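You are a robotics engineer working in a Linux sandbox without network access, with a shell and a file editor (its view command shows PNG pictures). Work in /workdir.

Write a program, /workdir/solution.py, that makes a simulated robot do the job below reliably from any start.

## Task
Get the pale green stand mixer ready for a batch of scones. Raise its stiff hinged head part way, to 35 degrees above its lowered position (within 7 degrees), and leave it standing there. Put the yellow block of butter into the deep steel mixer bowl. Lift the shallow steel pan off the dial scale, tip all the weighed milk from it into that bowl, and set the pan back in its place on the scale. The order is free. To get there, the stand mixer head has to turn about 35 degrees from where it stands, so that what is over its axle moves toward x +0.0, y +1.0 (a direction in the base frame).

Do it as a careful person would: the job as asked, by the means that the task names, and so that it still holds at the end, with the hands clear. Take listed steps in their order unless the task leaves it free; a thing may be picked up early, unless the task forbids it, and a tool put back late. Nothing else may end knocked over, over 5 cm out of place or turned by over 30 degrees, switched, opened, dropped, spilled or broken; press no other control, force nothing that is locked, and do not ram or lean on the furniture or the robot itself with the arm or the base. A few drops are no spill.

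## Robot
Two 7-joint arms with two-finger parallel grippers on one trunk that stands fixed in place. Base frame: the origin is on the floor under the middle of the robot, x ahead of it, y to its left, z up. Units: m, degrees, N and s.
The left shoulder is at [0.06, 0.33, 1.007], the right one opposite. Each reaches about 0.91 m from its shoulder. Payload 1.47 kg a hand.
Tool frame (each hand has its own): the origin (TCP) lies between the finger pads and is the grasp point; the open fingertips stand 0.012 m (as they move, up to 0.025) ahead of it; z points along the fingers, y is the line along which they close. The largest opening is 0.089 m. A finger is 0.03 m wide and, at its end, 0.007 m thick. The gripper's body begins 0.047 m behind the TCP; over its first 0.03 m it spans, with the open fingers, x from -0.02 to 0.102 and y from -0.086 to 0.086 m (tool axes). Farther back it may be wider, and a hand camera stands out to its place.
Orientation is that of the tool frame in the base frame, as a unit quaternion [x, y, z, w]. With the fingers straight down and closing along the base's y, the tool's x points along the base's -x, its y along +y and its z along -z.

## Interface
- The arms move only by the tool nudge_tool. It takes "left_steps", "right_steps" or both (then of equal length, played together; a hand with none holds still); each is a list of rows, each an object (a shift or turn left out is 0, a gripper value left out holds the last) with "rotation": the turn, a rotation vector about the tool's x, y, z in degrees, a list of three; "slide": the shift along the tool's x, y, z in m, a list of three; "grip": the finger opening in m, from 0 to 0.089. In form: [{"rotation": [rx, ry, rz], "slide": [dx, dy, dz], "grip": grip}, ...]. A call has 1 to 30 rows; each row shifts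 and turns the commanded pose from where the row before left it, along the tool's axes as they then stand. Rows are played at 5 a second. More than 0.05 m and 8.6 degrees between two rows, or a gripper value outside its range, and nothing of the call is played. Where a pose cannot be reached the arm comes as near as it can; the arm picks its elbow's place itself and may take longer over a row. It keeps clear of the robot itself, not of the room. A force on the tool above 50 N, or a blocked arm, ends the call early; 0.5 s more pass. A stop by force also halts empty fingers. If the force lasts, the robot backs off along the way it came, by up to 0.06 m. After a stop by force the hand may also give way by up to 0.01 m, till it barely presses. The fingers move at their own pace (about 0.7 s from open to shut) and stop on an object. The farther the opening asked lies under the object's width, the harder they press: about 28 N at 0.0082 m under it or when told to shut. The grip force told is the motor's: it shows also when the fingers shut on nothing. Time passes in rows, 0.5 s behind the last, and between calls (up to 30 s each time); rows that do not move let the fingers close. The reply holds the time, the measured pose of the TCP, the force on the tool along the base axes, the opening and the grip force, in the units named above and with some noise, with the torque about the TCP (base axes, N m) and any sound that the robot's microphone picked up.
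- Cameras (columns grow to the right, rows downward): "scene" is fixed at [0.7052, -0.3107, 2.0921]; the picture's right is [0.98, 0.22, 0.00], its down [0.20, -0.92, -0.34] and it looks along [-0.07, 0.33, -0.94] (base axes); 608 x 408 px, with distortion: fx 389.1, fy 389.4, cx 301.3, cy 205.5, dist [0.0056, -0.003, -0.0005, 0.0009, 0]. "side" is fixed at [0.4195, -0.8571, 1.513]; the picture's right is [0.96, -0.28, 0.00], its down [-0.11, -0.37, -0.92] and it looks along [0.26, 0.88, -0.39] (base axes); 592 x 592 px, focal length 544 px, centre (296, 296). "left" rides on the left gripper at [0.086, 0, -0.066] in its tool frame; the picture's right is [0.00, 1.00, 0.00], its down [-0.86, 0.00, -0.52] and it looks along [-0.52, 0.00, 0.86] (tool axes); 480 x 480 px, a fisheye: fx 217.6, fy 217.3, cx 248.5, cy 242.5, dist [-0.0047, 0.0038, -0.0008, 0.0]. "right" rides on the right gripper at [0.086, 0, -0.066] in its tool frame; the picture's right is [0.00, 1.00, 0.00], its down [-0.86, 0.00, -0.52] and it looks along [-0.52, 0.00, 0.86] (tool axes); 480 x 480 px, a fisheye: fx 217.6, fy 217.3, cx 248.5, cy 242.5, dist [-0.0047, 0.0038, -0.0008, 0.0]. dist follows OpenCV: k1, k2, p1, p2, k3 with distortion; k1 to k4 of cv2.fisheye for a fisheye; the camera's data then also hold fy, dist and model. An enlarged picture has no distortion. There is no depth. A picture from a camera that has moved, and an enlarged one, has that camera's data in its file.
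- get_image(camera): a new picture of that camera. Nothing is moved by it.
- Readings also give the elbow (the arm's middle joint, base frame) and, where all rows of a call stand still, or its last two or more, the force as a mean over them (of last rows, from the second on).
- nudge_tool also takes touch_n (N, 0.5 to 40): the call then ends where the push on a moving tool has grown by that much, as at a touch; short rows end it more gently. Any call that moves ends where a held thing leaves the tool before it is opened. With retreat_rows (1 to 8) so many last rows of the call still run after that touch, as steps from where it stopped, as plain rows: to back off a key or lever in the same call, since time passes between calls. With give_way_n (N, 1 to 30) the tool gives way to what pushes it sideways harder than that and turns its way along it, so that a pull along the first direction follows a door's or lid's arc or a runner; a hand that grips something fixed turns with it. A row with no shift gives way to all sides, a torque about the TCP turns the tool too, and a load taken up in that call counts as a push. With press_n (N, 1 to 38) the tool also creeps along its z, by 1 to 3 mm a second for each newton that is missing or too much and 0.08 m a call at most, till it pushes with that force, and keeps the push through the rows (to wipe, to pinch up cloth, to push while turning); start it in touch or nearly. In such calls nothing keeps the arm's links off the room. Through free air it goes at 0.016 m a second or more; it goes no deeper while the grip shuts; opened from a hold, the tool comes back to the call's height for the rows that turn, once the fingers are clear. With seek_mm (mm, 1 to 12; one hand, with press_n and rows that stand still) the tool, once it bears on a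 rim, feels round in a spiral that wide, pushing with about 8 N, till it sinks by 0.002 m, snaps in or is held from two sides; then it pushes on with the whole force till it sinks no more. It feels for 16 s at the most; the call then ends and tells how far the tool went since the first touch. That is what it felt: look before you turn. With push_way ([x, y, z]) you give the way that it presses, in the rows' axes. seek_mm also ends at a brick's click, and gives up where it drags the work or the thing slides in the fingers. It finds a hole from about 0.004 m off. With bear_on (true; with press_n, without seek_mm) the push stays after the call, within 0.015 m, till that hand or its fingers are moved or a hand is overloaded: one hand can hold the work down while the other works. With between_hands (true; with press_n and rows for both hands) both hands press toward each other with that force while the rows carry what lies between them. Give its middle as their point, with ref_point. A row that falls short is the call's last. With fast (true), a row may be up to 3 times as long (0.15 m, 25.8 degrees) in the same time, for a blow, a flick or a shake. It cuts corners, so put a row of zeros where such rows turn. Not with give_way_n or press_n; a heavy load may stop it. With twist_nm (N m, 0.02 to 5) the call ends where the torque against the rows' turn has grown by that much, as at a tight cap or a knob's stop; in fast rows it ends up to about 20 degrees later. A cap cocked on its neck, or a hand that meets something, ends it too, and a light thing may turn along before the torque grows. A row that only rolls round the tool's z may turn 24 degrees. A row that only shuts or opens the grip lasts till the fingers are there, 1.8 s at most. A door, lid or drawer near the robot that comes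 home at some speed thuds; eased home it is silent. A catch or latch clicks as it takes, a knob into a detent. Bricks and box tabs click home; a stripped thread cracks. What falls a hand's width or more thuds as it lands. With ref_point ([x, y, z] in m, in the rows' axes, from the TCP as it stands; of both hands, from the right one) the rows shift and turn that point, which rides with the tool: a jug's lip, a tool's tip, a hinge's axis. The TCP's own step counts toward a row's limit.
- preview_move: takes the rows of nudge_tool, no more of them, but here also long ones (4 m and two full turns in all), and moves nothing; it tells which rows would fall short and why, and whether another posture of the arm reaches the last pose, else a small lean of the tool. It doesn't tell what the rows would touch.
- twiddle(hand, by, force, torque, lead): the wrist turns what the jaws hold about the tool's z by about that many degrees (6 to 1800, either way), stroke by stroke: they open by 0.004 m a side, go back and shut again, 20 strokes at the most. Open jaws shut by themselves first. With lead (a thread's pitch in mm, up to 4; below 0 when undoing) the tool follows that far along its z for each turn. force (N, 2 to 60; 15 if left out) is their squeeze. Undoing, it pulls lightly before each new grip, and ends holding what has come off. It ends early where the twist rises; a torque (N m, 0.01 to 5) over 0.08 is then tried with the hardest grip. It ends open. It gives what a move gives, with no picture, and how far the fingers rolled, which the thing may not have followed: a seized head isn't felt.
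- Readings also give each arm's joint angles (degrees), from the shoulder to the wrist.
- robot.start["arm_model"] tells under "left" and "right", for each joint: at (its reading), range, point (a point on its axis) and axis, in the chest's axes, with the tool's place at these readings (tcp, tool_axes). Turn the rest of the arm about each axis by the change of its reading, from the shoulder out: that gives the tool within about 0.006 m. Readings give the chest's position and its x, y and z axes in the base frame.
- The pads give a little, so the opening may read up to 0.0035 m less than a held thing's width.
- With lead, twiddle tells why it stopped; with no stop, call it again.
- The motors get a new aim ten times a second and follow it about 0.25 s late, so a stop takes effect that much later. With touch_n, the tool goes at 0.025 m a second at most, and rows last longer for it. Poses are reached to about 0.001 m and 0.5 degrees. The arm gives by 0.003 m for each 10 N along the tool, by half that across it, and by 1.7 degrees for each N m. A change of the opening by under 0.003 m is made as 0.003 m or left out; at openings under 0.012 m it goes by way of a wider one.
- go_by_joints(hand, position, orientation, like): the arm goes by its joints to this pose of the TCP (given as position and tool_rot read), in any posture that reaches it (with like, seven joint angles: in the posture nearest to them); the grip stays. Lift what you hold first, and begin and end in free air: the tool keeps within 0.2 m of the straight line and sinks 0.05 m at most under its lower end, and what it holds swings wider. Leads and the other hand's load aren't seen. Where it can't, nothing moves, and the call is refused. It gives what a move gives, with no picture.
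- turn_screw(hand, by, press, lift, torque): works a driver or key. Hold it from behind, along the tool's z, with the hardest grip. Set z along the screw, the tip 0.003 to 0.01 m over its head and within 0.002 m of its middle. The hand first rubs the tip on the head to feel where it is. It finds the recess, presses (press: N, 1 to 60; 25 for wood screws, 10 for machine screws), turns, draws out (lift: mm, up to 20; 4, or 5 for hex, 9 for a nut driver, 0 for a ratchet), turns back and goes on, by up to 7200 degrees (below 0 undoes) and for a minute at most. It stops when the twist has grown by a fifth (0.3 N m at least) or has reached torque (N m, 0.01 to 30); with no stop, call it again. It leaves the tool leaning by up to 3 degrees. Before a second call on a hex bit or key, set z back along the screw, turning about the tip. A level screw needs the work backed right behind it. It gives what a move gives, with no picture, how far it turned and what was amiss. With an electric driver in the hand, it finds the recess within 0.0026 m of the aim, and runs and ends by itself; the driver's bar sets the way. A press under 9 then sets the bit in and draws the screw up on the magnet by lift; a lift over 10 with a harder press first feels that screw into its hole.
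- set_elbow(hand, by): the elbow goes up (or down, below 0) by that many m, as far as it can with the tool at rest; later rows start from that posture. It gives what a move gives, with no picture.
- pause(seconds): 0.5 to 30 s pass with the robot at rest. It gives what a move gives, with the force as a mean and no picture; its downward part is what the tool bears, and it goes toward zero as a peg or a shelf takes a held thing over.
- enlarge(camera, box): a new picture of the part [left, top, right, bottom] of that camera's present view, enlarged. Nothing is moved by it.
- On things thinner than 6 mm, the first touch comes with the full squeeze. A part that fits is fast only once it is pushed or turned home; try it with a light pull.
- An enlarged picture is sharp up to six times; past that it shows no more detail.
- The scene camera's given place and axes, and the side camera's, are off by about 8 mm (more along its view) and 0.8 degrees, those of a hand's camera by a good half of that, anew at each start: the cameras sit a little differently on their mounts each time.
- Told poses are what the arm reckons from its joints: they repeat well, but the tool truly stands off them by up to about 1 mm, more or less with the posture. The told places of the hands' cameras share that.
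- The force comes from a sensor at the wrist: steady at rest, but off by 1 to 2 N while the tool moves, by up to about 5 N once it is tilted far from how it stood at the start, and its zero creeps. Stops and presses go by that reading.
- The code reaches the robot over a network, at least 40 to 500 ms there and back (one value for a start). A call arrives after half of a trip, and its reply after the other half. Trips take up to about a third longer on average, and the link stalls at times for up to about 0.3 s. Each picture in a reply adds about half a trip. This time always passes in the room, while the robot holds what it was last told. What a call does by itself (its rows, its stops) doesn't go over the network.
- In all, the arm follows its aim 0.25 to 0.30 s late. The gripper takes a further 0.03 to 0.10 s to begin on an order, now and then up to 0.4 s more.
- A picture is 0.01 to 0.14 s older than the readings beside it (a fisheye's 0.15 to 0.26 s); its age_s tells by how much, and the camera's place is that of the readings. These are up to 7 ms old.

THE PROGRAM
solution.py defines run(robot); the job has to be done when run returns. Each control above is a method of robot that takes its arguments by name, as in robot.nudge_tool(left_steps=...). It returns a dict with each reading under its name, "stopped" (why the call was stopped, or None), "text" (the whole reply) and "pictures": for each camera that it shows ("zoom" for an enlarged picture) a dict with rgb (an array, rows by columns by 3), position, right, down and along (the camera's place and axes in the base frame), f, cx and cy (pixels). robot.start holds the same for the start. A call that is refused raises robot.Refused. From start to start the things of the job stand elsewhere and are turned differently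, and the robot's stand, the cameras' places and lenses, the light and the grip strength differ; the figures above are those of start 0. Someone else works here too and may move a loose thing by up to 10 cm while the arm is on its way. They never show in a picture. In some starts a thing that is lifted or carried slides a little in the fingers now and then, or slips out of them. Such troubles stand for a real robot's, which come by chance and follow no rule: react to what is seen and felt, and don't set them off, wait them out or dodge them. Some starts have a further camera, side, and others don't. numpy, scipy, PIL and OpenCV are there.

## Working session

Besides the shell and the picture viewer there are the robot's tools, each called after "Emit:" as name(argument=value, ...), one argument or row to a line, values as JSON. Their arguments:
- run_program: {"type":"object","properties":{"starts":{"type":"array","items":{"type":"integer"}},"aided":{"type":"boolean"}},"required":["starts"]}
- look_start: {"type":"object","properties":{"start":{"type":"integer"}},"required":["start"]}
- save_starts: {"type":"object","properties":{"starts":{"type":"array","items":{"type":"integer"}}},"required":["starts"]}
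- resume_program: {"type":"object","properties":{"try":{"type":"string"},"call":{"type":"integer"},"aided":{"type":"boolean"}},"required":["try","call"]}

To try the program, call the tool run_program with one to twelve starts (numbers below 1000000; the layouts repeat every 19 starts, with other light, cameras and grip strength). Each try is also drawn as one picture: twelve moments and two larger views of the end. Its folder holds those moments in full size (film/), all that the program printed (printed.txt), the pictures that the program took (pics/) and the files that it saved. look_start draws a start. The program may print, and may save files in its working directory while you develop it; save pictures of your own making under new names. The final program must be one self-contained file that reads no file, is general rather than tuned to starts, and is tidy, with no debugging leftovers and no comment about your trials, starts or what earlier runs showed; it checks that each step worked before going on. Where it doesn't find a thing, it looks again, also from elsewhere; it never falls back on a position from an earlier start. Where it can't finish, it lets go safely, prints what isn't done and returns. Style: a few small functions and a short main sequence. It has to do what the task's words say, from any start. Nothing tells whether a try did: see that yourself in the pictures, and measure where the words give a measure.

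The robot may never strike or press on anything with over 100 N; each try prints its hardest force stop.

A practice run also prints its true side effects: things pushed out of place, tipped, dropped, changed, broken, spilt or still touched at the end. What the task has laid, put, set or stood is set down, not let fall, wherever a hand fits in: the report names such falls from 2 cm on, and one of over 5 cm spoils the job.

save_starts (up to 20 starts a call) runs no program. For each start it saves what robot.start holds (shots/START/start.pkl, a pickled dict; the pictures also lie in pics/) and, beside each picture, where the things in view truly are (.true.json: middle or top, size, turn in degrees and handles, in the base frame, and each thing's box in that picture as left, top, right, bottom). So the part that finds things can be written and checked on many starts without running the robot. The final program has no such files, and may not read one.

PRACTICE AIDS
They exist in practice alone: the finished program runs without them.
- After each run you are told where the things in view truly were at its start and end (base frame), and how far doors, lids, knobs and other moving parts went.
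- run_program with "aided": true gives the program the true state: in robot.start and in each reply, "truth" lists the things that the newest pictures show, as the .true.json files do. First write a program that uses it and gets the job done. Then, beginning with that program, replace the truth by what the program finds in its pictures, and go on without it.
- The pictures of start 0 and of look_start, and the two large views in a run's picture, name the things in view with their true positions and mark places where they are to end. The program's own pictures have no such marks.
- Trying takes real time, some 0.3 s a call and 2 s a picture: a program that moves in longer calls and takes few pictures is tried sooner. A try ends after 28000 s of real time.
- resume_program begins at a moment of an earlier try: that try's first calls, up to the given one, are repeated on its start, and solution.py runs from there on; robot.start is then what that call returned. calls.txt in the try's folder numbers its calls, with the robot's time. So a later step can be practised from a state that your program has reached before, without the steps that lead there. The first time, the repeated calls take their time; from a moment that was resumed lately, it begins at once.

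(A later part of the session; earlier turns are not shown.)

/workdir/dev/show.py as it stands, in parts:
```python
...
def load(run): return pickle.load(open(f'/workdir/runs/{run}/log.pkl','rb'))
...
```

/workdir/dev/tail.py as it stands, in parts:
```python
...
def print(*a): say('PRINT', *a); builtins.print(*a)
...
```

```bash
cd /workdir; for s in 127 132 133 124; do echo == $s; grep -nE "pinch_softly|lift_butter|rise" runs/039_start$s/out.txt | cut -c1-330 | head -30; done; ls runs/039_start127; cat runs/039_start127/printed.txt
```

```text
== 127
41:  84.9    rise<put_butter 14  at [0.4459, -0.2982, 1.1501] F [0.0, 0.3, 0.0] w 0.0888 0.1 q [24, -16, -16, 103, -4, 93, -22]   
58: 114.2    pinch_softly<lift_butter<put_butter 3 0.0634 at [0.521, -0.2844, 0.9271] F [-0.2, 0.2, 0.1] w 0.0628 0.0 q [21, 1, -16, 122, 0, 57, -26]   
59: 115.5    pinch_softly<lift_butter<put_butter 3 0.060300000000000006 at [0.521, -0.2844, 0.9271] F [-0.2, 0.2, 0.2] w 0.0601 0.1 q [21, 1, -16, 122, 0, 57, -26]   
60: 116.8    pinch_softly<lift_butter<put_butter 3 0.0572 at [0.521, -0.2844, 0.9271] F [-0.3, 0.1, 0.1] w 0.0568 0.2 q [21, 1, -16, 122, 0, 57, -26]   
61: 118.1    pinch_softly<lift_butter<put_butter 3 0.0541 at [0.521, -0.2843, 0.9272] F [-0.5, 0.4, 0.5] w 0.0543 1.1 q [21, 1, -16, 122, 1, 57, -26]   
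62: 119.8    pinch_softly<lift_butter<put_butter 3 0.051000000000000004 at [0.521, -0.2844, 0.9268] F [-0.1, 0.4, 0.1] w 0.0524 0.1 q [21, 1, -16, 122, 1, 56, -26] stopped in row 3 (right hand): the held thing left the tool; the commanded pose is now the measured one  
63: 122.4    pinch_softly<lift_butter<put_butter 3 0.0608 at [0.5211, -0.2844, 0.927] F [-0.2, 0.3, 0.3] w 0.0605 0.0 q [21, 1, -16, 122, 1, 56, -26]   
64: 123.7    pinch_softly<lift_butter<put_butter 3 0.0577 at [0.5211, -0.2845, 0.927] F [-0.2, 0.3, 0.2] w 0.0572 0.0 q [21, 1, -16, 122, 1, 56, -26]   
65: 125.0    pinch_softly<lift_butter<put_butter 3 0.054599999999999996 at [0.5211, -0.2844, 0.927] F [-0.1, 0.3, 0.3] w 0.0543 0.0 q [21, 1, -16, 122, 1, 56, -26]   
66: 126.2    pinch_softly<lift_butter<put_butter 3 0.0515 at [0.5211, -0.2845, 0.927] F [-0.2, 0.2, 0.3] w 0.0516 0.2 q [21, 1, -16, 122, 1, 56, -26]   
67: 128.0    pinch_softly<lift_butter<put_butter 3 0.0484 at [0.5205, -0.2844, 0.9258] F [-0.3, 0.3, -1.3] w 0.0491 2.2 q [21, 2, -16, 122, 1, 57, -26] stopped in row 3 (right hand): the held thing left the tool; the commanded pose is now the measured one  
68: 130.6    pinch_softly<lift_butter<put_butter 3 0.0589375 at [0.5206, -0.2844, 0.9258] F [-0.1, 0.2, 0.3] w 0.0592 0.1 q [21, 2, -16, 122, 1, 56, -26]   
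69: 131.9    pinch_softly<lift_butter<put_butter 3 0.0558375 at [0.5206, -0.2844, 0.9258] F [-0.2, 0.3, 0.3] w 0.056 0.0 q [21, 2, -16, 122, 1, 56, -26]   
70: 133.2    pinch_softly<lift_butter<put_butter 3 0.05273749999999999 at [0.5206, -0.2844, 0.9258] F [-0.2, 0.3, 0.3] w 0.0532 0.1 q [21, 2, -16, 122, 1, 56, -26]   
71: 134.4    pinch_softly<lift_butter<put_butter 3 0.049637499999999994 at [0.5206, -0.2844, 0.926] F [-0.2, 0.3, 0.7] w 0.0497 1.4 q [21, 2, -16, 122, 1, 56, -26]   
72: 136.5    pinch_softly<lift_butter<put_butter 3 0.046537499999999996 at [0.5205, -0.2844, 0.9263] F [-0.4, 0.4, 0.4] w 0.048 6.2 q [21, 1, -16, 122, 1, 57, -26]   
73: 141.1    rise<lift_butter<put_butter 14  at [0.5214, -0.2846, 1.1497] F [-0.2, 0.4, -2.0] w 0.0476 6.4 q [20, 0, -14, 87, 0, 94, -26]   
74: 142.2 SEE find<lift_butter<put_butter butter [ 0.523 -0.284  1.135 31.106  0.11   0.031] err [-8.2 -5.1 -6.5  0.1] score 0.61
84: 168.4    rise<lay_in_bowl<put_butter 14  at [0.5351, -0.077, 1.1496] F [-0.2, 0.5, -0.1] w 0.0657 0.0 q [30, 16, -2, 66, 0, 98, -1]   
== 132
40:  82.3    pinch_softly<lift_butter<put_butter 3 0.0634 at [0.5108, -0.2106, 0.9269] F [0.0, 0.1, 0.2] w 0.0629 0.0 q [21, 2, -6, 122, 0, 57, 47]   
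41:  83.6    pinch_softly<lift_butter<put_butter 3 0.060300000000000006 at [0.5108, -0.2106, 0.9269] F [0.1, 0.0, 0.2] w 0.06 0.1 q [21, 2, -6, 122, 0, 57, 47]   
42:  84.8    pinch_softly<lift_butter<put_butter 3 0.0572 at [0.5108, -0.2106, 0.9269] F [0.0, 0.1, 0.2] w 0.0569 0.0 q [21, 2, -6, 122, 0, 57, 47]   
43:  86.0    pinch_softly<lift_butter<put_butter 3 0.0541 at [0.5109, -0.2106, 0.9271] F [0.2, 0.2, 0.6] w 0.0545 1.2 q [21, 2, -6, 122, 0, 57, 47]   
44:  87.9    pinch_softly<lift_butter<put_butter 3 0.051000000000000004 at [0.5106, -0.2106, 0.9268] F [-0.1, 0.1, 0.1] w 0.0533 0.1 q [21, 2, -6, 122, 0, 57, 47] stopped in row 3 (right hand): the held thing left the tool; the commanded pose is now the measured one  
45:  90.5    pinch_softly<lift_butter<put_butter 3 0.060112500000000006 at [0.5109, -0.2105, 0.927] F [0.2, 0.1, -0.1] w 0.0595 0.0 q [21, 2, -6, 122, 0, 57, 47]   
46:  91.7    pinch_softly<lift_butter<put_butter 3 0.05701250000000001 at [0.5109, -0.2105, 0.927] F [0.2, 0.1, 0.0] w 0.0569 0.0 q [21, 2, -6, 122, 0, 57, 47]   
47:  92.9    pinch_softly<lift_butter<put_butter 3 0.0539125 at [0.5109, -0.2105, 0.927] F [0.2, 0.1, 0.0] w 0.0535 0.1 q [21, 2, -6, 122, 0, 57, 47]   
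48:  94.2    pinch_softly<lift_butter<put_butter 3 0.050812500000000003 at [0.5109, -0.2105, 0.927] F [0.2, 0.1, 0.0] w 0.0509 0.6 q [21, 2, -6, 122, 0, 57, 47]   
49:  96.2    pinch_softly<lift_butter<put_butter 3 0.047712500000000005 at [0.511, -0.2104, 0.9273] F [0.3, 0.1, 2.5] w 0.0487 6.1 q [21, 2, -6, 122, 0, 57, 47]   
50: 100.8    rise<lift_butter<put_butter 14  at [0.5109, -0.2108, 1.149] F [0.2, -0.2, -2.1] w 0.0487 5.9 q [20, 0, -5, 87, 0, 93, 47]   
51: 101.9 SEE find<lift_butter<put_butter butter [  0.519  -0.214   1.138 -31.395   0.      0.   ] err [ 0.7  0.7 -2.1  0.6] score 0.51
61: 127.7    rise<lay_in_bowl<put_butter 14  at [0.4785, -0.0369, 1.1496] F [0.1, -0.1, 0.1] w 0.0655 0.1 q [28, 10, 9, 75, -1, 96, 1]   
== 133
39:  83.2    rise<put_butter 14  at [0.7202, -0.3204, 1.1504] F [-0.9, 0.2, 0.1] w 0.089 0.1 q [12, 28, -19, 57, 10, 78, -37]   
54: 114.4    pinch_softly<lift_butter<put_butter 3 0.0634 at [0.7804, -0.3205, 0.9328] F [-0.3, 0.3, 0.1] w 0.0627 0.1 q [10, 49, -18, 55, 14, 68, -39]   
55: 115.7    pinch_softly<lift_butter<put_butter 3 0.060300000000000006 at [0.7803, -0.3203, 0.9328] F [-0.4, 0.6, 0.2] w 0.0602 0.1 q [10, 49, -18, 55, 15, 68, -39]   
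56: 117.0    pinch_softly<lift_butter<put_butter 3 0.0572 at [0.7803, -0.3203, 0.9329] F [-0.5, 0.4, 0.4] w 0.0573 0.1 q [10, 49, -18, 55, 15, 68, -39]   
57: 118.5    pinch_softly<lift_butter<put_butter 3 0.0541 at [0.7802, -0.3203, 0.9331] F [-0.6, 0.3, 0.8] w 0.0557 2.7 q [10, 49, -18, 55, 15, 68, -39]   
58: 120.0    pinch_softly<lift_butter<put_butter 3 0.051000000000000004 at [0.7801, -0.3202, 0.9332] F [-0.6, 0.4, 2.8] w 0.0538 8.5 q [10, 49, -18, 55, 15, 68, -39]   
59: 124.6    rise<lift_butter<put_butter 14  at [0.7801, -0.3205, 1.1494] F [-1.3, 0.2, -1.6] w 0.0525 5.4 q [11, 32, -18, 55, 12, 65, -38]   
60: 125.7 SEE find<lift_butter<put_butter butter [  0.794  -0.308   1.143  35.443 -15.847 -10.702] err [ 0.9  9.4  7.6 -0.6] score 0.57
69: 153.6    rise<lay_in_bowl<put_butter 14  at [0.5277, 0.0147, 1.1512] F [-0.1, 0.2, 0.2] w 0.0659 0.1 q [43, 24, -11, 56, 4, 96, -2]   
== 124
40:  82.5    pinch_softly<lift_butter<put_butter 3 0.0634 at [0.5718, -0.2894, 0.9266] F [-0.3, 0.3, 0.5] w 0.0628 0.1 q [20, 11, -17, 111, 4, 58, -41]   
41:  83.8    pinch_softly<lift_butter<put_butter 3 0.060300000000000006 at [0.5718, -0.2894, 0.9266] F [-0.4, 0.3, 0.2] w 0.06 0.1 q [20, 11, -17, 111, 4, 58, -41]   
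42:  85.0    pinch_softly<lift_butter<put_butter 3 0.0572 at [0.5718, -0.2894, 0.9266] F [-0.3, 0.0, 0.3] w 0.0568 0.0 q [20, 11, -17, 111, 4, 58, -41]   
43:  86.2    pinch_softly<lift_butter<put_butter 3 0.0541 at [0.572, -0.2896, 0.927] F [-0.6, -0.1, 0.6] w 0.0544 0.8 q [20, 11, -17, 111, 4, 58, -41]   
44:  88.2    pinch_softly<lift_butter<put_butter 3 0.051000000000000004 at [0.5719, -0.2898, 0.9273] F [-0.9, -0.1, 0.2] w 0.0524 4.4 q [20, 11, -17, 111, 4, 58, -41]   
45:  92.8    rise<lift_butter<put_butter 14  at [0.5727, -0.2896, 1.149] F [0.0, 0.3, -2.2] w 0.0524 4.0 q [23, 11, -22, 74, 4, 96, -41]   
46:  93.9 SEE find<lift_butter<put_butter butter [ 0.58  -0.283  1.138 42.466  0.831  0.077] err [-0.2 -0.8 -2.   0.5] score 0.68
56: 119.7    rise<lay_in_bowl<put_butter 14  at [0.5149, -0.0591, 1.1494] F [-0.2, 0.1, 0.3] w 0.0664 0.1 q [38, 14, -8, 69, 2, 97, -1]   
calls.txt
film
film.png
log.pkl
out.txt
pics
printed.txt
solution.py
```

```bash
cd /workdir; cat dev/x1.py; cat dev/x2.py; cat dev/x3.py; cat dev/x10.py; head -60 runs/039_start127/calls.txt | cut -c1-200
```

```text
def run(robot):
    out=open('out.txt','w')
    R=Hand(robot,'right')
    R.glide(from_above(.42,-.3,1.2,90)); R.glide(from_above(.42,-.3,1.2,0))
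    for x,y in((.72,-.33),(.6,-.33),(.48,-.32),(.36,-.1),(.4,-.35),(.7,-.15)):
        for yaw in (-180,-160,-140,-120,-100,-80,100,120,140,160,180):
            way=[from_above(.42,-.3,1.2,yaw/2),from_above(.42,-.3,1.2,yaw),from_above(x,y,1.1,yaw),from_above(x,y,.98,yaw),from_above(x,y,.926,yaw)]
            way=[R.aim]+way
            rows=[dict(slide=s.tolist(),rotation=t.tolist()) for s,t in (difference(a,b) for a,b in zip(way,way[1:]))]
            r=robot.preview_move(right_steps=rows)
            if 'every row' not in r['text']: print(x,y,yaw,r['text'][:330].replace('\n',' '),file=out,flush=True)
    print(list(r),file=out,flush=True)

def run(robot):
    hand = Hand(robot, "right")
    bowl, butter, pan = (locate(hand, thing) for thing in (BOWL, BUTTER, PAN))
    butter[3] = roomier_way(butter, bowl, pan)
    hand.glide(STANDBY)
    butter = home_in(hand, BUTTER, butter, over_butter, (0.19, 0.04, 0))
    for target in np.arange(0.053, 0.0499, -0.0005):
      out = []
      for rep in range(2):
        for w in (0.0093, 0.0062, 0.0031, 0):
            p = hand.width, hand.squeeze
            st = hand.play([{"grip": float(target + w)}, {}, {}])
        a = hand.width, hand.squeeze; hand.rest(0.5)
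        out.append((p, a, (hand.width, hand.squeeze), 'STOP' * bool(st)))
      say('EXP %.4f' % target, *out)
      if hand.squeeze < 1.5 and target < .052: break
    hand.grip(0.07)

def run(robot):
    hand = Hand(robot, "right")
    bowl, butter, pan = (locate(hand, thing) for thing in (BOWL, BUTTER, PAN))
    butter[3] = roomier_way(butter, bowl, pan)
    hand.glide(STANDBY)
    butter = home_in(hand, BUTTER, butter, over_butter, (0.19, 0.04, 0))
    base = hand.pose
    def steps(ws, row={}, **kw):
        out = ''
        for w in ws:
            st = hand.play([{"grip": float(w), **row}, {}, {}], **kw)
            out += ' %.1f>%.1f,%.1f%s' % (w * 1e3, hand.width * 1e3, hand.squeeze, 'S' * bool(st))
        return out
    def probe(c):
        for _ in range(12):
            steps([c + .0053, c + .0022, c - .0009]); f = hand.squeeze; hand.rest(); f = (f + hand.squeeze) / 2
            if f > 0.55: return c
            c -= 0.0006
        return c
    c = 0.055
    for k in range(18):
        v = 'TDT'[k % 3] if k < 12 else 'TD'[k % 2]
        hand.grip(c + .0084)
        if v == 'T': hand.move(base @ frame(z=-0.017))
        steps([c + .0053, c + .0022])
        o = steps([c - .0009, c - .004]); hand.rest(); o += ' rest %.1f' % hand.squeeze
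        hand.grip(c + .0084)
        hand.move(base)
        n = probe(c)
        say('EXP', v, '%.1f' % (c * 1e3), o, 'DENT %.1f' % ((c - n) * 1e3) if n < c else '')
        c = n
        if c < 0.042: break
    hand.grip(0.07)
def run(robot):
    robot.start = dict(robot.start, pictures=robot.get_image(camera="right")["pictures"])
    right = Hand(robot, "right")
    attempt("putting the butter into the bowl", put_butter, right)
1 0.4 s get_image
2 2.8 s nudge_tool
3 4.5 s nudge_tool
4 11.2 s nudge_tool
5 13.1 s nudge_tool
6 15.6 s nudge_tool
7 16.7 s pause
8 16.8 s get_image
9 20.0 s nudge_tool
10 23.1 s nudge_tool
11 24.6 s nudge_tool
12 30.0 s nudge_tool
13 33.0 s nudge_tool
14 35.5 s nudge_tool
15 36.6 s pause
16 36.7 s get_image
17 40.3 s nudge_tool
18 47.1 s nudge_tool
19 49.4 s nudge_tool
20 49.5 s get_image
21 50.2 s get_image
22 50.7 s get_image
23 58.3 s nudge_tool
24 60.6 s nudge_tool
25 61.9 s nudge_tool
26 64.6 s nudge_tool
27 65.7 s pause
28 65.8 s get_image
29 68.2 s nudge_tool
30 69.3 s pause
31 69.4 s get_image
32 76.6 s nudge_tool
33 77.8 s pause
34 77.9 s get_image
35 81.5 s nudge_tool
36 84.9 s nudge_tool
37 87.2 s nudge_tool
38 87.4 s get_image
39 87.9 s get_image
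40 88.3 s get_image
41 91.1 s nudge_tool
42 92.4 s nudge_tool
43 95.7 s nudge_tool
44 96.8 s pause
45 97.0 s get_image
46 99.2 s nudge_tool
47 100.3 s pause
48 100.4 s get_image
49 107.4 s nudge_tool
50 108.5 s pause
51 108.7 s get_image
52 111.2 s nudge_tool
53 112.3 s pause
54 112.5 s get_image
55 114.2 s nudge_tool
56 115.5 s nudge_tool
57 116.8 s nudge_tool
58 118.1 s nudge_tool
59 119.8 s nudge_tool
60 120.9 s pause
```

```bash
cd /workdir; ls -d runs/01[4-9]*; for d in runs/016* runs/017*; do echo == $d; grep EXP $d/out.txt | cut -c1-200; done
```

```text
runs/014_start15
runs/014_start17
runs/014_start8
runs/015_start11
runs/015_start15
runs/015_start17
runs/015_start26
runs/015_start34
runs/015_start4
runs/016_start1
runs/016_start11
runs/016_start15
runs/016_start18
runs/016_start34
runs/016_start4
runs/017_start15
runs/017_start18
runs/017_start4
runs/018_start15
runs/018_start28
runs/018_start29
runs/018_start31
runs/018_start32
runs/018_start34
runs/018_start35
runs/018_start4
runs/019_start35
== runs/016_start1
== runs/016_start11
== runs/016_start15
== runs/016_start18
== runs/016_start34
== runs/016_start4
== runs/017_start15
  67.9 EXP T 55.0  54.1>54.2,0.7 51.0>52.2,6.1 rest 5.8 
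  90.1 EXP D 55.0  54.1>54.2,0.4 51.0>52.5,5.3 rest 4.9 DENT 0.6
 111.7 EXP T 54.4  53.5>53.6,0.3 50.4>51.1,3.9 rest 3.9 DENT 0.6
 134.2 EXP T 53.8  52.9>52.8,0.7 49.8>51.1,4.6 rest 4.4 DENT 0.6
 150.5 EXP D 53.2  52.3>52.8,0.9 49.2>50.4,7.1 rest 6.5 
 167.1 EXP T 53.2  52.3>51.4,3.7 49.2>50.8,6.4 rest 6.0 
 184.7 EXP T 53.2  52.3>52.5,2.0 49.2>50.4,6.1 rest 6.3 
 200.4 EXP D 53.2  52.3>51.4,3.6 49.2>50.8,5.9 rest 6.3 
 217.6 EXP T 53.2  52.3>52.5,1.5 49.2>50.4,6.3 rest 5.9 
 240.3 EXP T 53.2  52.3>52.8,1.1 49.2>50.4,6.9 rest 7.6 DENT 0.6
 256.6 EXP D 52.6  51.7>52.2,1.8 48.6>50.4,7.1 rest 7.0 
 278.7 EXP T 52.6  51.7>52.2,0.1S 48.6>49.7,4.6 rest 4.8 DENT 0.6
 296.1 EXP T 52.0  51.1>51.4,1.1 48.0>49.7,5.4 rest 5.3 
 323.3 EXP D 52.0  51.1>51.1,1.2 48.0>49.3,5.0 rest 5.4 DENT 1.2
 345.5 EXP T 50.8  49.9>50.4,1.4 46.8>47.9,5.6 rest 6.1 DENT 0.6
 366.8 EXP D 50.2  49.3>49.3,0.0S 46.2>47.3,5.1 rest 4.7 DENT 0.6
 383.8 EXP T 49.6  48.7>48.6,0.8 45.6>46.9,5.8 rest 6.0 
 400.1 EXP D 49.6  48.7>49.3,0.3 45.6>47.3,5.1 rest 5.2 
== runs/017_start18
  70.5 EXP T 55.0  54.1>54.5,0.9 51.0>52.4,5.1 rest 4.6 DENT 0.6
  86.5 EXP D 54.4  53.5>53.6,1.7 50.4>52.0,5.7 rest 6.7 
 108.9 EXP T 54.4  53.5>53.1,0.1S 50.4>51.5,3.1 rest 3.5 DENT 0.6
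 130.9 EXP T 53.8  52.9>53.1,0.9 49.8>51.3,4.9 rest 4.8 DENT 0.6
 147.0 EXP D 53.2  52.3>52.9,0.9 49.2>50.8,5.2 rest 5.6 
 163.9 EXP T 53.2  52.3>52.9,1.2 49.2>50.8,5.3 rest 5.5 
 180.7 EXP T 53.2  52.3>51.3,3.2 49.2>50.8,6.2 rest 6.6 
 196.7 EXP D 53.2  52.3>52.9,0.7 49.2>50.8,5.4 rest 5.2 
 213.6 EXP T 53.2  52.3>52.9,0.4 49.2>50.8,5.4 rest 5.2 
 236.2 EXP T 53.2  52.3>52.9,0.9 49.2>50.8,5.1 rest 5.1 DENT 0.6
 252.2 EXP D 52.6  51.7>52.0,0.7 48.6>49.9,5.2 rest 5.1 
 274.4 EXP T 52.6  51.7>52.0,1.1 48.6>49.9,6.5 rest 6.1 DENT 0.6
 291.5 EXP T 52.0  51.1>51.3,1.9 48.0>49.7,6.4 rest 6.4 
 307.7 EXP D 52.0  51.1>51.3,0.0S 48.0>49.7,5.7 rest 5.6 
 330.1 EXP T 52.0  51.1>51.5,1.0 48.0>49.7,5.1 rest 5.3 DENT 0.6
 346.1 EXP D 51.4  50.5>50.8,2.4 47.4>49.2,6.2 rest 6.4 
 363.0 EXP T 51.4  50.5>52.9,0.1S 47.4>49.2,4.7 rest 4.7 
 384.6 EXP D 51.4  50.5>50.8,0.7 47.4>48.8,5.4 rest 5.5 DENT 0.6
== runs/017_start4
  71.4 EXP T 55.0  54.1>54.4,3.8 51.0>53.1,8.7 rest 8.7 
  88.7 EXP D 55.0  54.1>55.2,7.1S 51.0>53.6,8.3S rest 6.9 
 107.5 EXP T 55.0  54.1>54.4,0.8 51.0>52.5,7.1 rest 6.4 
 125.9 EXP T 55.0  54.1>54.4,0.4 51.0>51.5,1.2S rest 1.1 
 144.7 EXP D 55.0  54.1>54.4,1.3 51.0>52.5,3.1S rest 2.5 
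 164.2 EXP T 55.0  54.1>54.1,0.1 51.0>51.5,1.2S rest 2.0 
 182.3 EXP T 55.0  54.1>54.1,0.1 51.0>53.1,0.0S rest 2.2 
 199.7 EXP D 55.0  54.1>54.7,0.8 51.0>52.5,3.7 rest 4.3 
 218.6 EXP T 55.0  54.1>54.4,0.1 51.0>50.9,3.7 rest 3.4 
 236.3 EXP T 55.0  54.1>53.6,0.4 51.0>51.2,1.8 rest 1.8 
 252.9 EXP D 55.0  54.1>54.4,1.8 51.0>52.0,3.6 rest 4.0 
 271.2 EXP T 55.0  54.1>54.1,0.0 51.0>51.2,2.0S rest 1.7 
 289.0 EXP T 55.0  54.1>53.6,0.1 51.0>51.2,0.9 rest 1.0 
 306.0 EXP D 55.0  54.1>54.1,0.0 51.0>51.2,3.0 rest 3.0 
 324.1 EXP T 55.0  54.1>53.6,0.1 51.0>51.5,2.4 rest 2.0 
 340.9 EXP D 55.0  54.1>54.1,1.2 51.0>51.5,4.2 rest 3.5 
 369.6 EXP T 55.0  54.1>54.4,0.1 51.0>51.2,1.6 rest 1.9 DENT 1.2
 387.3 EXP D 53.8  52.9>53.1,1.7 49.8>51.2,4.4S rest 4.4 
```

```bash
cd /workdir; python3 - <<'P'
import pickle
L=pickle.load(open('runs/039_start127/log.pkl','rb'))
for e in L:
    print(round(e['t'],1), e['tag'], {k:v for k,v in e['truth'].get('butter',{}).items() if k!='box'})
P
```

```text
0.0 views<locate<raise_head {'name': 'butter', 'centre': [0.454, -0.29, 0.918], 'size': [0.1, 0.055, 0.036], 'yaw': -150.0, 'tilt': 0, 'foot_top_z': [0.9, 0.936]}
16.7 home_in<raise_head {'name': 'butter', 'centre': [0.454, -0.29, 0.918], 'size': [0.1, 0.055, 0.036], 'yaw': -150.0, 'tilt': 0, 'foot_top_z': [0.9, 0.936]}
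36.6 head_angle<head_angle<raise_head {'name': 'butter', 'centre': [0.454, -0.29, 0.918], 'size': [0.1, 0.055, 0.036], 'yaw': -150.0, 'tilt': 0, 'foot_top_z': [0.9, 0.936]}
49.4 views<locate<put_butter {'name': 'butter', 'centre': [0.454, -0.29, 0.918], 'size': [0.1, 0.055, 0.036], 'yaw': -150.0, 'tilt': 0, 'foot_top_z': [0.9, 0.936]}
49.4 views<locate<put_butter {'name': 'butter', 'centre': [0.454, -0.29, 0.918], 'size': [0.1, 0.055, 0.036], 'yaw': -150.0, 'tilt': 0, 'foot_top_z': [0.9, 0.936]}
49.4 views<locate<put_butter {'name': 'butter', 'centre': [0.454, -0.29, 0.918], 'size': [0.1, 0.055, 0.036], 'yaw': -150.0, 'tilt': 0, 'foot_top_z': [0.9, 0.936]}
65.7 home_in<put_butter {'name': 'butter', 'centre': [0.454, -0.29, 0.918], 'size': [0.1, 0.055, 0.036], 'yaw': -150.0, 'tilt': 0, 'foot_top_z': [0.9, 0.936]}
69.3 home_in<put_butter {'name': 'butter', 'centre': [0.454, -0.29, 0.918], 'size': [0.1, 0.055, 0.036], 'yaw': -150.0, 'tilt': 0, 'foot_top_z': [0.9, 0.936]}
77.8 home_in<put_butter {'name': 'butter', 'centre': [0.53, -0.279, 0.918], 'size': [0.1, 0.055, 0.036], 'yaw': -149.0, 'tilt': 0, 'foot_top_z': [0.9, 0.936]}
87.2 views<locate<put_butter {'name': 'butter', 'centre': [0.53, -0.279, 0.918], 'size': [0.1, 0.055, 0.036], 'yaw': -149.0, 'tilt': 0, 'foot_top_z': [0.9, 0.936]}
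87.2 views<locate<put_butter {'name': 'butter', 'centre': [0.53, -0.279, 0.918], 'size': [0.1, 0.055, 0.036], 'yaw': -149.0, 'tilt': 0, 'foot_top_z': [0.9, 0.936]}
87.2 views<locate<put_butter {'name': 'butter', 'centre': [0.53, -0.279, 0.918], 'size': [0.1, 0.055, 0.036], 'yaw': -149.0, 'tilt': 0, 'foot_top_z': [0.9, 0.936]}
96.8 home_in<put_butter {'name': 'butter', 'centre': [0.53, -0.279, 0.918], 'size': [0.1, 0.055, 0.036], 'yaw': -149.0, 'tilt': 0, 'foot_top_z': [0.9, 0.936]}
100.3 home_in<put_butter {'name': 'butter', 'centre': [0.53, -0.279, 0.918], 'size': [0.1, 0.055, 0.036], 'yaw': -149.0, 'tilt': 0, 'foot_top_z': [0.9, 0.936]}
108.5 home_in<put_butter {'name': 'butter', 'centre': [0.53, -0.279, 0.918], 'size': [0.1, 0.055, 0.036], 'yaw': -149.0, 'tilt': 0, 'foot_top_z': [0.9, 0.936]}
112.3 home_in<put_butter {'name': 'butter', 'centre': [0.53, -0.279, 0.918], 'size': [0.1, 0.055, 0.036], 'yaw': -149.0, 'tilt': 0, 'foot_top_z': [0.9, 0.936]}
142.2 lift_butter<put_butter {'name': 'butter', 'centre': [0.531, -0.279, 1.141], 'size': [0.1, 0.055, 0.036], 'yaw': -149.0, 'tilt': 0, 'foot_top_z': [1.123, 1.159]}
147.9 home_in<lay_in_bowl<put_butter {'name': 'butter', 'centre': [0.563, -0.06, 1.152], 'size': [0.1, 0.055, 0.036], 'yaw': -152.0, 'tilt': 1, 'foot_top_z': [1.133, 1.171]}
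151.5 home_in<lay_in_bowl<put_butter {'name': 'butter', 'centre': [0.547, -0.073, 1.152], 'size': [0.1, 0.055, 0.036], 'yaw': -152.0, 'tilt': 1, 'foot_top_z': [1.133, 1.17]}
156.3 home_in<lay_in_bowl<put_butter {'name': 'butter', 'centre': [0.546, -0.072, 1.087], 'size': [0.1, 0.055, 0.036], 'yaw': -152.0, 'tilt': 0, 'foot_top_z': [1.069, 1.105]}
169.5 put_butter {'name': 'butter', 'centre': [0.549, -0.068, 0.936], 'size': [0.1, 0.055, 0.036], 'yaw': -150.0, 'tilt': 15, 'foot_top_z': [0.906, 0.966]}
174.2 views<locate<find_place {'name': 'butter', 'centre': [0.549, -0.068, 0.936], 'size': [0.1, 0.055, 0.036], 'yaw': -150.0, 'tilt': 15, 'foot_top_z': [0.906, 0.966]}
183.0 home_in<find_place {'name': 'butter', 'centre': [0.549, -0.068, 0.936], 'size': [0.1, 0.055, 0.036], 'yaw': -150.0, 'tilt': 15, 'foot_top_z': [0.906, 0.966]}
186.5 home_in<find_place {'name': 'butter', 'centre': [0.549, -0.068, 0.936], 'size': [0.1, 0.055, 0.036], 'yaw': -150.0, 'tilt': 15, 'foot_top_z': [0.906, 0.966]}
193.2 home_in<find_place {'name': 'butter', 'centre': [0.549, -0.068, 0.936], 'size': [0.1, 0.055, 0.036], 'yaw': -150.0, 'tilt': 15, 'foot_top_z': [0.906, 0.966]}
199.1 views<locate<pour_milk {'name': 'butter', 'centre': [0.549, -0.068, 0.936], 'size': [0.1, 0.055, 0.036], 'yaw': -150.0, 'tilt': 15, 'foot_top_z': [0.906, 0.966]}
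206.2 home_in<take_pan<pour_milk {'name': 'butter', 'centre': [0.549, -0.068, 0.936], 'size': [0.1, 0.055, 0.036], 'yaw': -150.0, 'tilt': 15, 'foot_top_z': [0.906, 0.966]}
212.7 home_in<take_pan<pour_milk {'name': 'butter', 'centre': [0.549, -0.068, 0.936], 'size': [0.1, 0.055, 0.036], 'yaw': -150.0, 'tilt': 15, 'foot_top_z': [0.906, 0.966]}
235.0 home_in<tip_pan<pour_milk {'name': 'butter', 'centre': [0.549, -0.068, 0.936], 'size': [0.1, 0.055, 0.036], 'yaw': -150.0, 'tilt': 15, 'foot_top_z': [0.906, 0.966]}
274.3 return_pan {'name': 'butter', 'centre': [0.549, -0.068, 0.936], 'size': [0.1, 0.055, 0.036], 'yaw': -150.0, 'tilt': 15, 'foot_top_z': [0.906, 0.966]}
```

```bash
cd /workdir; for d in runs/016*; do echo == $d; ls $d | tr '\n' ' '; grep -E "grip|pinch|EXP" $d/out.txt | cut -c1-260 | head -12; done; tail -30 runs/016_start1/solution.py | head -5; grep -n "def pinch_softly" -A16 runs/016_start1/solution.py
```

```text
== runs/016_start1
calls.txt film film.png log.pkl out.txt pics printed.txt solution.py   80.0    pinch_softly<take_butter<put_butter 3 0.0623 at [0.7079, -0.3889, 0.9259] F [-0.3, 0.0, -0.1] w 0.0621 0.0 q [9, 41, -22, 68, 15, 74, -33]   
  81.3    pinch_softly<take_butter<put_butter 3 0.059199999999999996 at [0.7079, -0.3889, 0.9259] F [-0.2, 0.1, -0.1] w 0.0588 0.1 q [9, 41, -22, 68, 15, 74, -33]   
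  82.5    pinch_softly<take_butter<put_butter 3 0.0561 at [0.7079, -0.3889, 0.9259] F [-0.2, 0.1, 0.0] w 0.0559 0.1 q [9, 41, -22, 68, 15, 74, -33]   
  83.8    pinch_softly<take_butter<put_butter 3 0.053 at [0.7079, -0.3889, 0.926] F [-0.2, 0.3, 0.1] w 0.0536 1.5 q [9, 41, -22, 68, 15, 74, -33]   
  86.4    pinch_softly<take_butter<put_butter 3 0.058499999999999996 at [0.7079, -0.3889, 0.926] F [-0.3, 0.0, -0.1] w 0.0588 0.0 q [9, 41, -22, 68, 15, 74, -33]   
  87.6    pinch_softly<take_butter<put_butter 3 0.0554 at [0.7079, -0.3889, 0.926] F [-0.3, 0.2, -0.2] w 0.0556 0.1 q [9, 41, -22, 68, 15, 74, -33]   
  88.9    pinch_softly<take_butter<put_butter 3 0.0523 at [0.7079, -0.3889, 0.9262] F [-0.2, 0.2, 0.1] w 0.0529 3.9 q [9, 41, -22, 68, 15, 74, -33]   
 157.9 FIT grip_on_pan [ 2.08   0.    -2.348 -0.957 -2.587  0.03 ] score 0.51 2
 166.6 FIT grip_on_pan [ 0.638  0.    -0.394 -0.535 -2.215  0.422] score 0.55 1
 179.5 FIT grip_on_pan [ 0.332  0.    -1.152 -0.126 -4.562  0.78 ] score 0.58 66
 188.6 FIT grip_on_pan [ 1.968  0.    -2.363 -0.561 -4.887  0.395] score 0.55 1
 197.1 FIT grip_on_pan [ 3.     0.    -6.    -1.54  -5.655  1.031] score 0.53 0
== runs/016_start11
calls.txt film film.png log.pkl out.txt pics printed.txt solution.py   75.3    pinch_softly<take_butter<put_butter 3 0.0623 at [0.3592, -0.1117, 0.9259] F [0.3, 0.0, 0.4] w 0.0621 0.1 q [48, -17, -12, 141, -4, 56, -63]   
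  76.5    pinch_softly<take_butter<put_butter 3 0.059199999999999996 at [0.3592, -0.1117, 0.9259] F [0.6, 0.3, 0.6] w 0.0589 0.0 q [48, -17, -12, 141, -4, 56, -63]   
  77.8    pinch_softly<take_butter<put_butter 3 0.0561 at [0.359, -0.1117, 0.9259] F [-0.3, -0.1, 0.6] w 0.056 1.0 q [48, -17, -12, 141, -4, 56, -63]   
  79.0    pinch_softly<take_butter<put_butter 3 0.053 at [0.3593, -0.1108, 0.9263] F [0.7, -1.3, 1.4] w 0.0541 1.8 q [49, -17, -12, 141, -4, 56, -62]   
  81.6    pinch_softly<take_butter<put_butter 3 0.058499999999999996 at [0.3593, -0.1108, 0.9263] F [0.1, 0.1, 0.5] w 0.0589 0.1 q [49, -17, -12, 141, -4, 56, -62]   
  82.8    pinch_softly<take_butter<put_butter 3 0.0554 at [0.3593, -0.1108, 0.9263] F [0.3, -0.1, 0.4] w 0.0547 0.1 q [49, -17, -12, 141, -4, 56, -62]   
  84.3    pinch_softly<take_butter<put_butter 3 0.0523 at [0.3593, -0.1107, 0.9265] F [0.4, 0.0, 0.6] w 0.0531 3.1 q [49, -17, -12, 141, -4, 56, -62]   
 154.1 FIT grip_on_pan [ 3.     0.    -0.411  4.486 -3.319 -3.573] score 0.50 4
 161.7 FIT grip_on_pan [ 2.639  0.    -4.005  2.441 -4.603 -2.586] score 0.60 1
 173.8 FIT grip_on_pan [ 2.185  0.    -1.34   4.611 -5.708 -1.029] score 0.46 65
 182.7 FIT grip_on_pan [ 1.965  0.    -2.112  4.416 -5.645 -0.732] score 0.40 1
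 189.9 FIT grip_on_pan [ 1.215  0.    -3.068  3.978 -6.025 -0.382] score 0.47 1
== runs/016_start15
calls.txt film film.png log.pkl out.txt pics printed.txt solution.py   83.6    pinch_softly<take_butter<put_butter 3 0.0623 at [0.5087, -0.3296, 0.9261] F [-0.2, 0.2, 0.6] w 0.0619 0.0 q [21, -1, -21, 125, -1, 56, -48]   
  85.0    pinch_softly<take_butter<put_butter 3 0.059199999999999996 at [0.5087, -0.3297, 0.9261] F [0.0, 0.2, 0.6] w 0.0588 0.1 q [21, -1, -21, 125, -1, 56, -48]   
  86.3    pinch_softly<take_butter<put_butter 3 0.0561 at [0.5089, -0.3298, 0.9263] F [1.1, -0.5, 1.4] w 0.056 0.9 q [21, -1, -21, 125, -1, 56, -48]   
  87.9    pinch_softly<take_butter<put_butter 3 0.053 at [0.5085, -0.3297, 0.926] F [-0.3, 0.1, 0.6] w 0.0528 0.3 q [21, -2, -21, 126, -1, 56, -48] stopped in row 3 (right hand): the held thing left the tool; the commanded pose is now the measured one  
  90.6    pinch_softly<take_butter<put_butter 3 0.058499999999999996 at [0.5083, -0.3295, 0.9259] F [-0.2, -0.2, 0.6] w 0.0588 0.1 q [21, -2, -21, 126, -1, 56, -48]   
  91.9    pinch_softly<take_butter<put_butter 3 0.0554 at [0.5083, -0.3294, 0.9259] F [0.0, 0.0, 0.5] w 0.0556 0.0 q [21, -2, -21, 126, -1, 56, -48]   
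  93.2    pinch_softly<take_butter<put_butter 3 0.0523 at [0.5083, -0.3294, 0.9259] F [-0.4, -0.1, 0.9] w 0.0528 0.0 q [21, -2, -21, 126, -1, 56, -48]   
  95.9    pinch_softly<take_butter<put_butter 3 0.0578 at [0.5083, -0.3294, 0.9259] F [-0.1, -0.1, 0.2] w 0.0577 0.0 q [21, -2, -21, 126, -1, 56, -48]   
  97.2    pinch_softly<take_butter<put_butter 3 0.0547 at [0.5083, -0.3294, 0.9259] F [-0.2, 0.0, 0.5] w 0.0549 0.1 q [21, -2, -21, 126, -1, 56, -48]   
  98.5    pinch_softly<take_butter<put_butter 3 0.0516 at [0.5084, -0.3295, 0.9261] F [-0.3, -0.4, 1.3] w 0.0508 3.0 q [21, -2, -21, 126, -1, 56, -48]   
 176.9 FIT grip_on_pan [ 2.943  0.    -1.457  0.134 -1.477 -0.084] score 0.45 1
 189.9 FIT grip_on_pan [ 2.377  0.     1.702  1.279 -0.529 -0.141] score 0.55 1
== runs/016_start18
calls.txt film film.png log.pkl out.txt pics printed.txt solution.py   82.0    pinch_softly<take_butter<put_butter 3 0.0623 at [0.5125, -0.2116, 0.9256] F [-0.1, 0.0, 0.0] w 0.0621 0.1 q [20, 2, -6, 121, 0, 56, 46]   
  83.3    pinch_softly<take_butter<put_butter 3 0.059199999999999996 at [0.5125, -0.2116, 0.9256] F [-0.1, 0.0, 0.0] w 0.0589 0.0 q [20, 2, -6, 121, 0, 56, 46]   
  84.6    pinch_softly<take_butter<put_butter 3 0.0561 at [0.5126, -0.2115, 0.9256] F [0.2, 0.3, 0.1] w 0.0559 0.1 q [20, 2, -6, 121, 0, 56, 46]   
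  86.0    pinch_softly<take_butter<put_butter 3 0.053 at [0.5126, -0.2115, 0.9259] F [-0.1, 0.2, 0.8] w 0.0536 2.1 q [20, 2, -6, 121, 0, 56, 46]   
  88.7    pinch_softly<take_butter<put_butter 3 0.058499999999999996 at [0.5124, -0.2115, 0.9257] F [-0.1, 0.0, -0.2] w 0.0589 0.1 q [20, 2, -6, 122, 0, 56, 46]   
  90.0    pinch_softly<take_butter<put_butter 3 0.0554 at [0.5124, -0.2115, 0.9257] F [-0.2, -0.1, 0.0] w 0.0557 0.0 q [20, 2, -6, 122, 0, 56, 46]   
  91.8    pinch_softly<take_butter<put_butter 3 0.0523 at [0.5123, -0.2114, 0.9258] F [-0.3, 0.0, -0.1] w 0.0529 0.7 q [20, 2, -6, 122, 0, 56, 46] stopped in row 3 (right hand): the held thing left the tool; the commanded pose is now the measured one  
  94.5    pinch_softly<take_butter<put_butter 3 0.0578 at [0.5123, -0.2115, 0.9258] F [-0.1, 0.1, 0.0] w 0.058 0.1 q [20, 2, -6, 122, 0, 56, 46]   
  95.8    pinch_softly<take_butter<put_butter 3 0.0547 at [0.5123, -0.2114, 0.9258] F [-0.1, 0.1, 0.1] w 0.0547 0.1 q [20, 2, -6, 122, 0, 56, 46]   
  97.5    pinch_softly<take_butter<put_butter 3 0.0516 at [0.5122, -0.2114, 0.9259] F [0.2, 0.4, -0.1] w 0.0515 0.0 q [20, 2, -6, 122, 0, 56, 46] stopped in row 3 (right hand): the held thing left the tool; the commanded pose is now the measured one  
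 100.0    pinch_softly<take_butter<put_butter 3 0.0571 at [0.5122, -0.2113, 0.9259] F [-0.1, 0.1, 0.1] w 0.0568 0.1 q [20, 2, -6, 122, 0, 56, 46]   
 101.4    pinch_softly<take_butter<put_butter 3 0.054 at [0.5122, -0.2113, 0.9259] F [0.0, 0.0, 0.1] w 0.0541 0.2 q [20, 2, -6, 122, 0, 56, 46]   
== runs/016_start34
calls.txt film film.png log.pkl out.txt pics printed.txt solution.py  115.1    pinch_softly<take_butter<put_butter 3 0.0623 at [0.5094, -0.3281, 0.926] F [-0.1, 0.1, -0.1] w 0.0621 0.1 q [22, -1, -22, 125, 0, 56, -48]   
 116.2    pinch_softly<take_butter<put_butter 3 0.059199999999999996 at [0.5094, -0.3281, 0.926] F [-0.1, 0.0, -0.2] w 0.0589 0.1 q [22, -1, -22, 125, 0, 56, -48]   
 117.4    pinch_softly<take_butter<put_butter 3 0.0561 at [0.5095, -0.3281, 0.9261] F [0.5, -0.2, 0.0] w 0.0559 0.5 q [22, -1, -22, 125, 0, 56, -48]   
 118.6    pinch_softly<take_butter<put_butter 3 0.053 at [0.5096, -0.3282, 0.9263] F [0.3, -0.3, 0.3] w 0.0536 2.2 q [22, -1, -22, 125, 0, 56, -48]   
 121.0    pinch_softly<take_butter<put_butter 3 0.058499999999999996 at [0.5093, -0.3281, 0.9259] F [-0.1, 0.0, -0.1] w 0.0589 0.1 q [22, -1, -22, 126, 0, 56, -48]   
 122.2    pinch_softly<take_butter<put_butter 3 0.0554 at [0.5092, -0.3281, 0.9259] F [-0.1, 0.1, -0.1] w 0.0557 0.1 q [22, -1, -22, 126, 0, 56, -48]   
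 123.9    pinch_softly<take_butter<put_butter 3 0.0523 at [0.5093, -0.3282, 0.9261] F [-0.1, -0.1, -0.1] w 0.0531 3.0 q [22, -1, -22, 125, 0, 56, -48]   
 188.3 FIT grip_on_pan [ 2.994  0.    -1.476  0.874 -1.582 -0.597] score 0.47 1
 196.5 FIT grip_on_pan [ 2.952  0.     0.148  1.684 -1.582 -0.417] score 0.55 1
 208.2 FIT grip_on_pan [ 2.458  0.     0.57   0.394 -2.168 -0.517] score 0.38 68
 217.0 FIT grip_on_pan [ 1.234  0.    -2.864  2.075 -2.273 -0.576] score 0.37 1
 225.3 FIT grip_on_pan [ 2.997  0.    -0.147  0.892 -1.752 -0.012] score 0.37 1
== runs/016_start4
calls.txt film film.png log.pkl out.txt pics printed.txt solution.py   86.2    pinch_softly<take_butter<put_butter 3 0.0623 at [0.7132, -0.3092, 0.9256] F [0.2, -0.1, -0.3] w 0.0621 0.1 q [13, 41, -18, 67, 12, 74, -44]   
  87.6    pinch_softly<take_butter<put_butter 3 0.059199999999999996 at [0.7132, -0.3092, 0.9256] F [0.3, -0.3, -0.2] w 0.0589 0.1 q [13, 41, -18, 67, 12, 74, -44]   
  89.0    pinch_softly<take_butter<put_butter 3 0.0561 at [0.7134, -0.3094, 0.9264] F [0.9, -1.1, 0.5] w 0.056 0.8 q [13, 41, -18, 67, 12, 74, -44]   
  90.4    pinch_softly<take_butter<put_butter 3 0.053 at [0.7134, -0.3091, 0.9267] F [-0.3, 0.0, 0.5] w 0.0531 3.4 q [13, 41, -18, 67, 12, 74, -44]   
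 130.6    pinch_softly<take_butter<put_butter 3 0.0623 at [0.7102, -0.3104, 0.9259] F [0.2, -0.2, 0.2] w 0.0621 0.1 q [12, 40, -16, 69, 10, 73, -46]   
 132.0    pinch_softly<take_butter<put_butter 3 0.059199999999999996 at [0.7102, -0.3104, 0.9259] F [0.1, -0.1, 0.0] w 0.0589 0.1 q [12, 40, -16, 69, 10, 73, -46]   
 133.4    pinch_softly<take_butter<put_butter 3 0.0561 at [0.7104, -0.3107, 0.9262] F [0.8, -0.9, 0.5] w 0.056 1.1 q [12, 40, -16, 69, 10, 73, -46]   
 135.1    pinch_softly<take_butter<put_butter 3 0.053 at [0.7105, -0.3101, 0.9252] F [0.2, -0.1, -0.1] w 0.0552 0.1 q [12, 40, -16, 68, 10, 73, -45] stopped in row 3 (right hand): the held thing left the tool; the commanded pose is now the measured one  
 138.0    pinch_softly<take_butter<put_butter 3 0.058499999999999996 at [0.7106, -0.3102, 0.9254] F [0.0, -0.2, -0.2] w 0.0589 0.1 q [12, 40, -16, 68, 10, 73, -45]   
 139.4    pinch_softly<take_butter<put_butter 3 0.0554 at [0.7106, -0.3102, 0.9254] F [0.2, -0.2, -0.1] w 0.0557 0.0 q [12, 40, -16, 68, 10, 73, -45]   
 140.8    pinch_softly<take_butter<put_butter 3 0.0523 at [0.7106, -0.3102, 0.9254] F [0.2, 0.0, -0.1] w 0.0528 0.7 q [12, 40, -16, 68, 10, 73, -45]   
 143.7    pinch_softly<take_butter<put_butter 3 0.0578 at [0.7106, -0.3102, 0.9254] F [0.1, 0.0, -0.3] w 0.0579 0.1 q [12, 40, -16, 68, 10, 73, -45]   
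            return r
        return call
def true_spot(name):
    T = NOW['truth']
    try:
432:def pinch_softly(hand, width):
433-    """Butter dents: close in the smallest steps the fingers make, a little tighter each time, only until they hold."""
434-    hand.grip(width + 0.0073)
435-    for tight in width - 0.002 - 0.0007 * np.arange(7):
436-        for opening in tight + 0.0062, tight + 0.0031, tight:
437-            hand.grip(opening)
438-        first = hand.squeeze
439-        hand.rest()
440-        if (first + hand.squeeze) / 2 > 2.8:
441-            return
442-
443-
444-def take_butter(hand, butter):
445-    hand.grip(0.089)
446-    butter = home_in(hand, BUTTER, butter, over_butter, (0.19, 0.04, 0))
447-    pinch_softly(hand, BUTTER_SIZE[1])
448-    rise(hand)
```

```bash
cd /workdir; for d in runs/0{18,19,2,3}*_start*; do [ -f $d/out.txt ] || continue; l=$(grep -E "  pinch_softly" $d/out.txt | sed -E 's/.* 3 (0\.0[0-9]{2,3}).* at \[([^]]*)\] F \[([^]]*)\] w ([0-9.]+) ([0-9.]+) q[^]]*\] *(stopped)?.*/\1>\4,\5\6/' | awk -F'>' '$1<0.0545' | tr '\n' ' '); [ -n "$l" ] && echo "$d $l"; done
```

```text
runs/018_start15 0.0541>0.0542,0.6 0.0510>0.0525,5.6 
runs/018_start28 0.0541>0.0544,1.6 0.0510>0.0525,5.1 
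runs/018_start29 0.0541>0.0545,1.9 0.0510>0.0525,6.0 
runs/018_start31 0.0541>0.0545,0.9 0.0510>0.0524,4.8 
runs/018_start32 0.0541>0.0544,1.2 0.0510>0.0527,5.1 
runs/018_start34 0.0541>0.0545,1.4 0.0510>0.0524,5.4 
runs/018_start35 0.0541>0.0543,1.3 0.0510>0.0525,4.6 
runs/018_start4 0.0541>0.0544,1.1 0.0510>0.0525,5.7 
runs/026_start1 0.0541>0.0544,1.4 0.0510>0.0529,4.6 
runs/026_start11 0.0541>0.0544,1.3 0.0510>0.0525,5.0 
runs/026_start28 0.0541>0.0544,1.4 0.0510>0.0525,4.6 
runs/026_start31 0.0541>0.0545,0.5 0.0510>0.0524,5.3 
runs/026_start32 0.0541>0.0544,1.1 0.0510>0.0524,4.7 
runs/026_start46 0.0541>0.0544,1.2 0.0510>0.0528,3.7 
runs/026_start76 0.0541>0.0555,4.7 0.0510>0.054,11.8 
runs/026_start9 0.0541>0.0543,0.6 0.0510>0.0528,0.0stopped 0.0544>0.054,0.0 0.0513>0.0517,1.9 0.0482>0.0498,6.7 
runs/027_start28 0.0444>0.044,0.1 0.0413>0.0408,0.2 0.0382>0.0381,0.0 0.0351>0.0355,1.3 0.032>0.0339,6.8 
runs/028_start28 0.0444>0.044,0.0 0.0413>0.0413,0.0 0.0382>0.0381,0.3 0.0351>0.0355,0.9 0.032>0.0339,7.2 0.0444>0.044,0.1 0.0413>0.0413,0.1 0.0382>0.0381,0.0 0.0351>0.0355,0.6 0.032>0.0339,6.3 
runs/029_start28 0.0444>0.044,0.1 0.0413>0.0413,0.0 0.0382>0.0381,0.2 0.0351>0.0355,1.2 0.032>0.0339,6.5 
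runs/030_start28 0.0444>0.044,0.0 0.0413>0.0408,0.0 0.0382>0.0381,0.0 0.0351>0.0352,0.4 0.032>0.0339,6.5 
runs/031_start28 0.0444>0.0448,0.2 0.0413>0.0408,0.0 0.0382>0.0376,0.0 0.0351>0.0352,1.6 0.032>0.0339,7.1 
runs/032_start100 0.0541>0.0545,0.9 0.0510>0.0528,4.6 
runs/032_start101 0.0541>0.0544,1.1 0.0510>0.0525,4.9 0.0541>0.0544,0.8 0.0510>0.0525,5.0 
runs/032_start102 0.0541>0.0542,1.6 0.0510>0.0527,4.6 
runs/032_start103 0.0541>0.0544,1.3 0.0510>0.0527,4.9 
runs/032_start104 0.0541>0.0544,0.9 0.0510>0.0524,5.4 
runs/032_start105 0.0541>0.0545,1.1 0.0510>0.0524,5.3 
runs/032_start106 0.0541>0.0543,0.8 0.0510>0.0525,5.5 
runs/032_start107 0.0541>0.0545,0.6 0.0510>0.0523,5.0 
runs/032_start108 0.0541>0.0545,1.5 0.0510>0.0525,5.1 
runs/032_start109 0.0541>0.0543,1.5 0.0510>0.0521,5.8 
runs/032_start110 0.0541>0.0544,1.1 0.0510>0.0527,4.8 
runs/032_start111 0.0541>0.0543,0.9 0.0510>0.0524,4.9 0.0541>0.054,1.2 0.0510>0.0529,4.3 
runs/037_start113 0.0541>0.0543,1.4 0.0510>0.0524,4.6 0.0541>0.0543,1.5 0.0510>0.052,5.6 
runs/039_start124 0.0541>0.0544,0.8 0.0510>0.0524,4.4 
runs/039_start125 0.0541>0.0544,1.3 0.0510>0.0524,5.2 
runs/039_start126 0.0541>0.0544,1.6 0.0510>0.0524,5.3 
runs/039_start127 0.0541>0.0543,1.1 0.0510>0.0524,0.1stopped 0.0515>0.0516,0.2 0.0484>0.0491,2.2stopped 0.0527>0.0532,0.1 0.0496>0.0497,1.4 0.0465>0.048,6.2 
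runs/039_start128 0.0541>0.0545,2.0 0.0510>0.0524,5.3 
runs/039_start129 0.0541>0.0544,0.3 0.0510>0.0529,4.6 
runs/039_start130 0.0541>0.0543,1.2 0.0510>0.0528,4.3 
runs/039_start131 0.0541>0.0544,0.9 0.0510>0.0524,5.6 
runs/039_start132 0.0541>0.0545,1.2 0.0510>0.0533,0.1stopped 0.0539>0.0535,0.1 0.0508>0.0509,0.6 0.0477>0.0487,6.1 
runs/039_start133 0.0541>0.0557,2.7 0.0510>0.0538,8.5 
runs/039_start134 0.0541>0.0545,1.0 0.0510>0.0527,3.7 
runs/039_start135 0.0541>0.0544,1.4 0.0510>0.0525,5.0 
```

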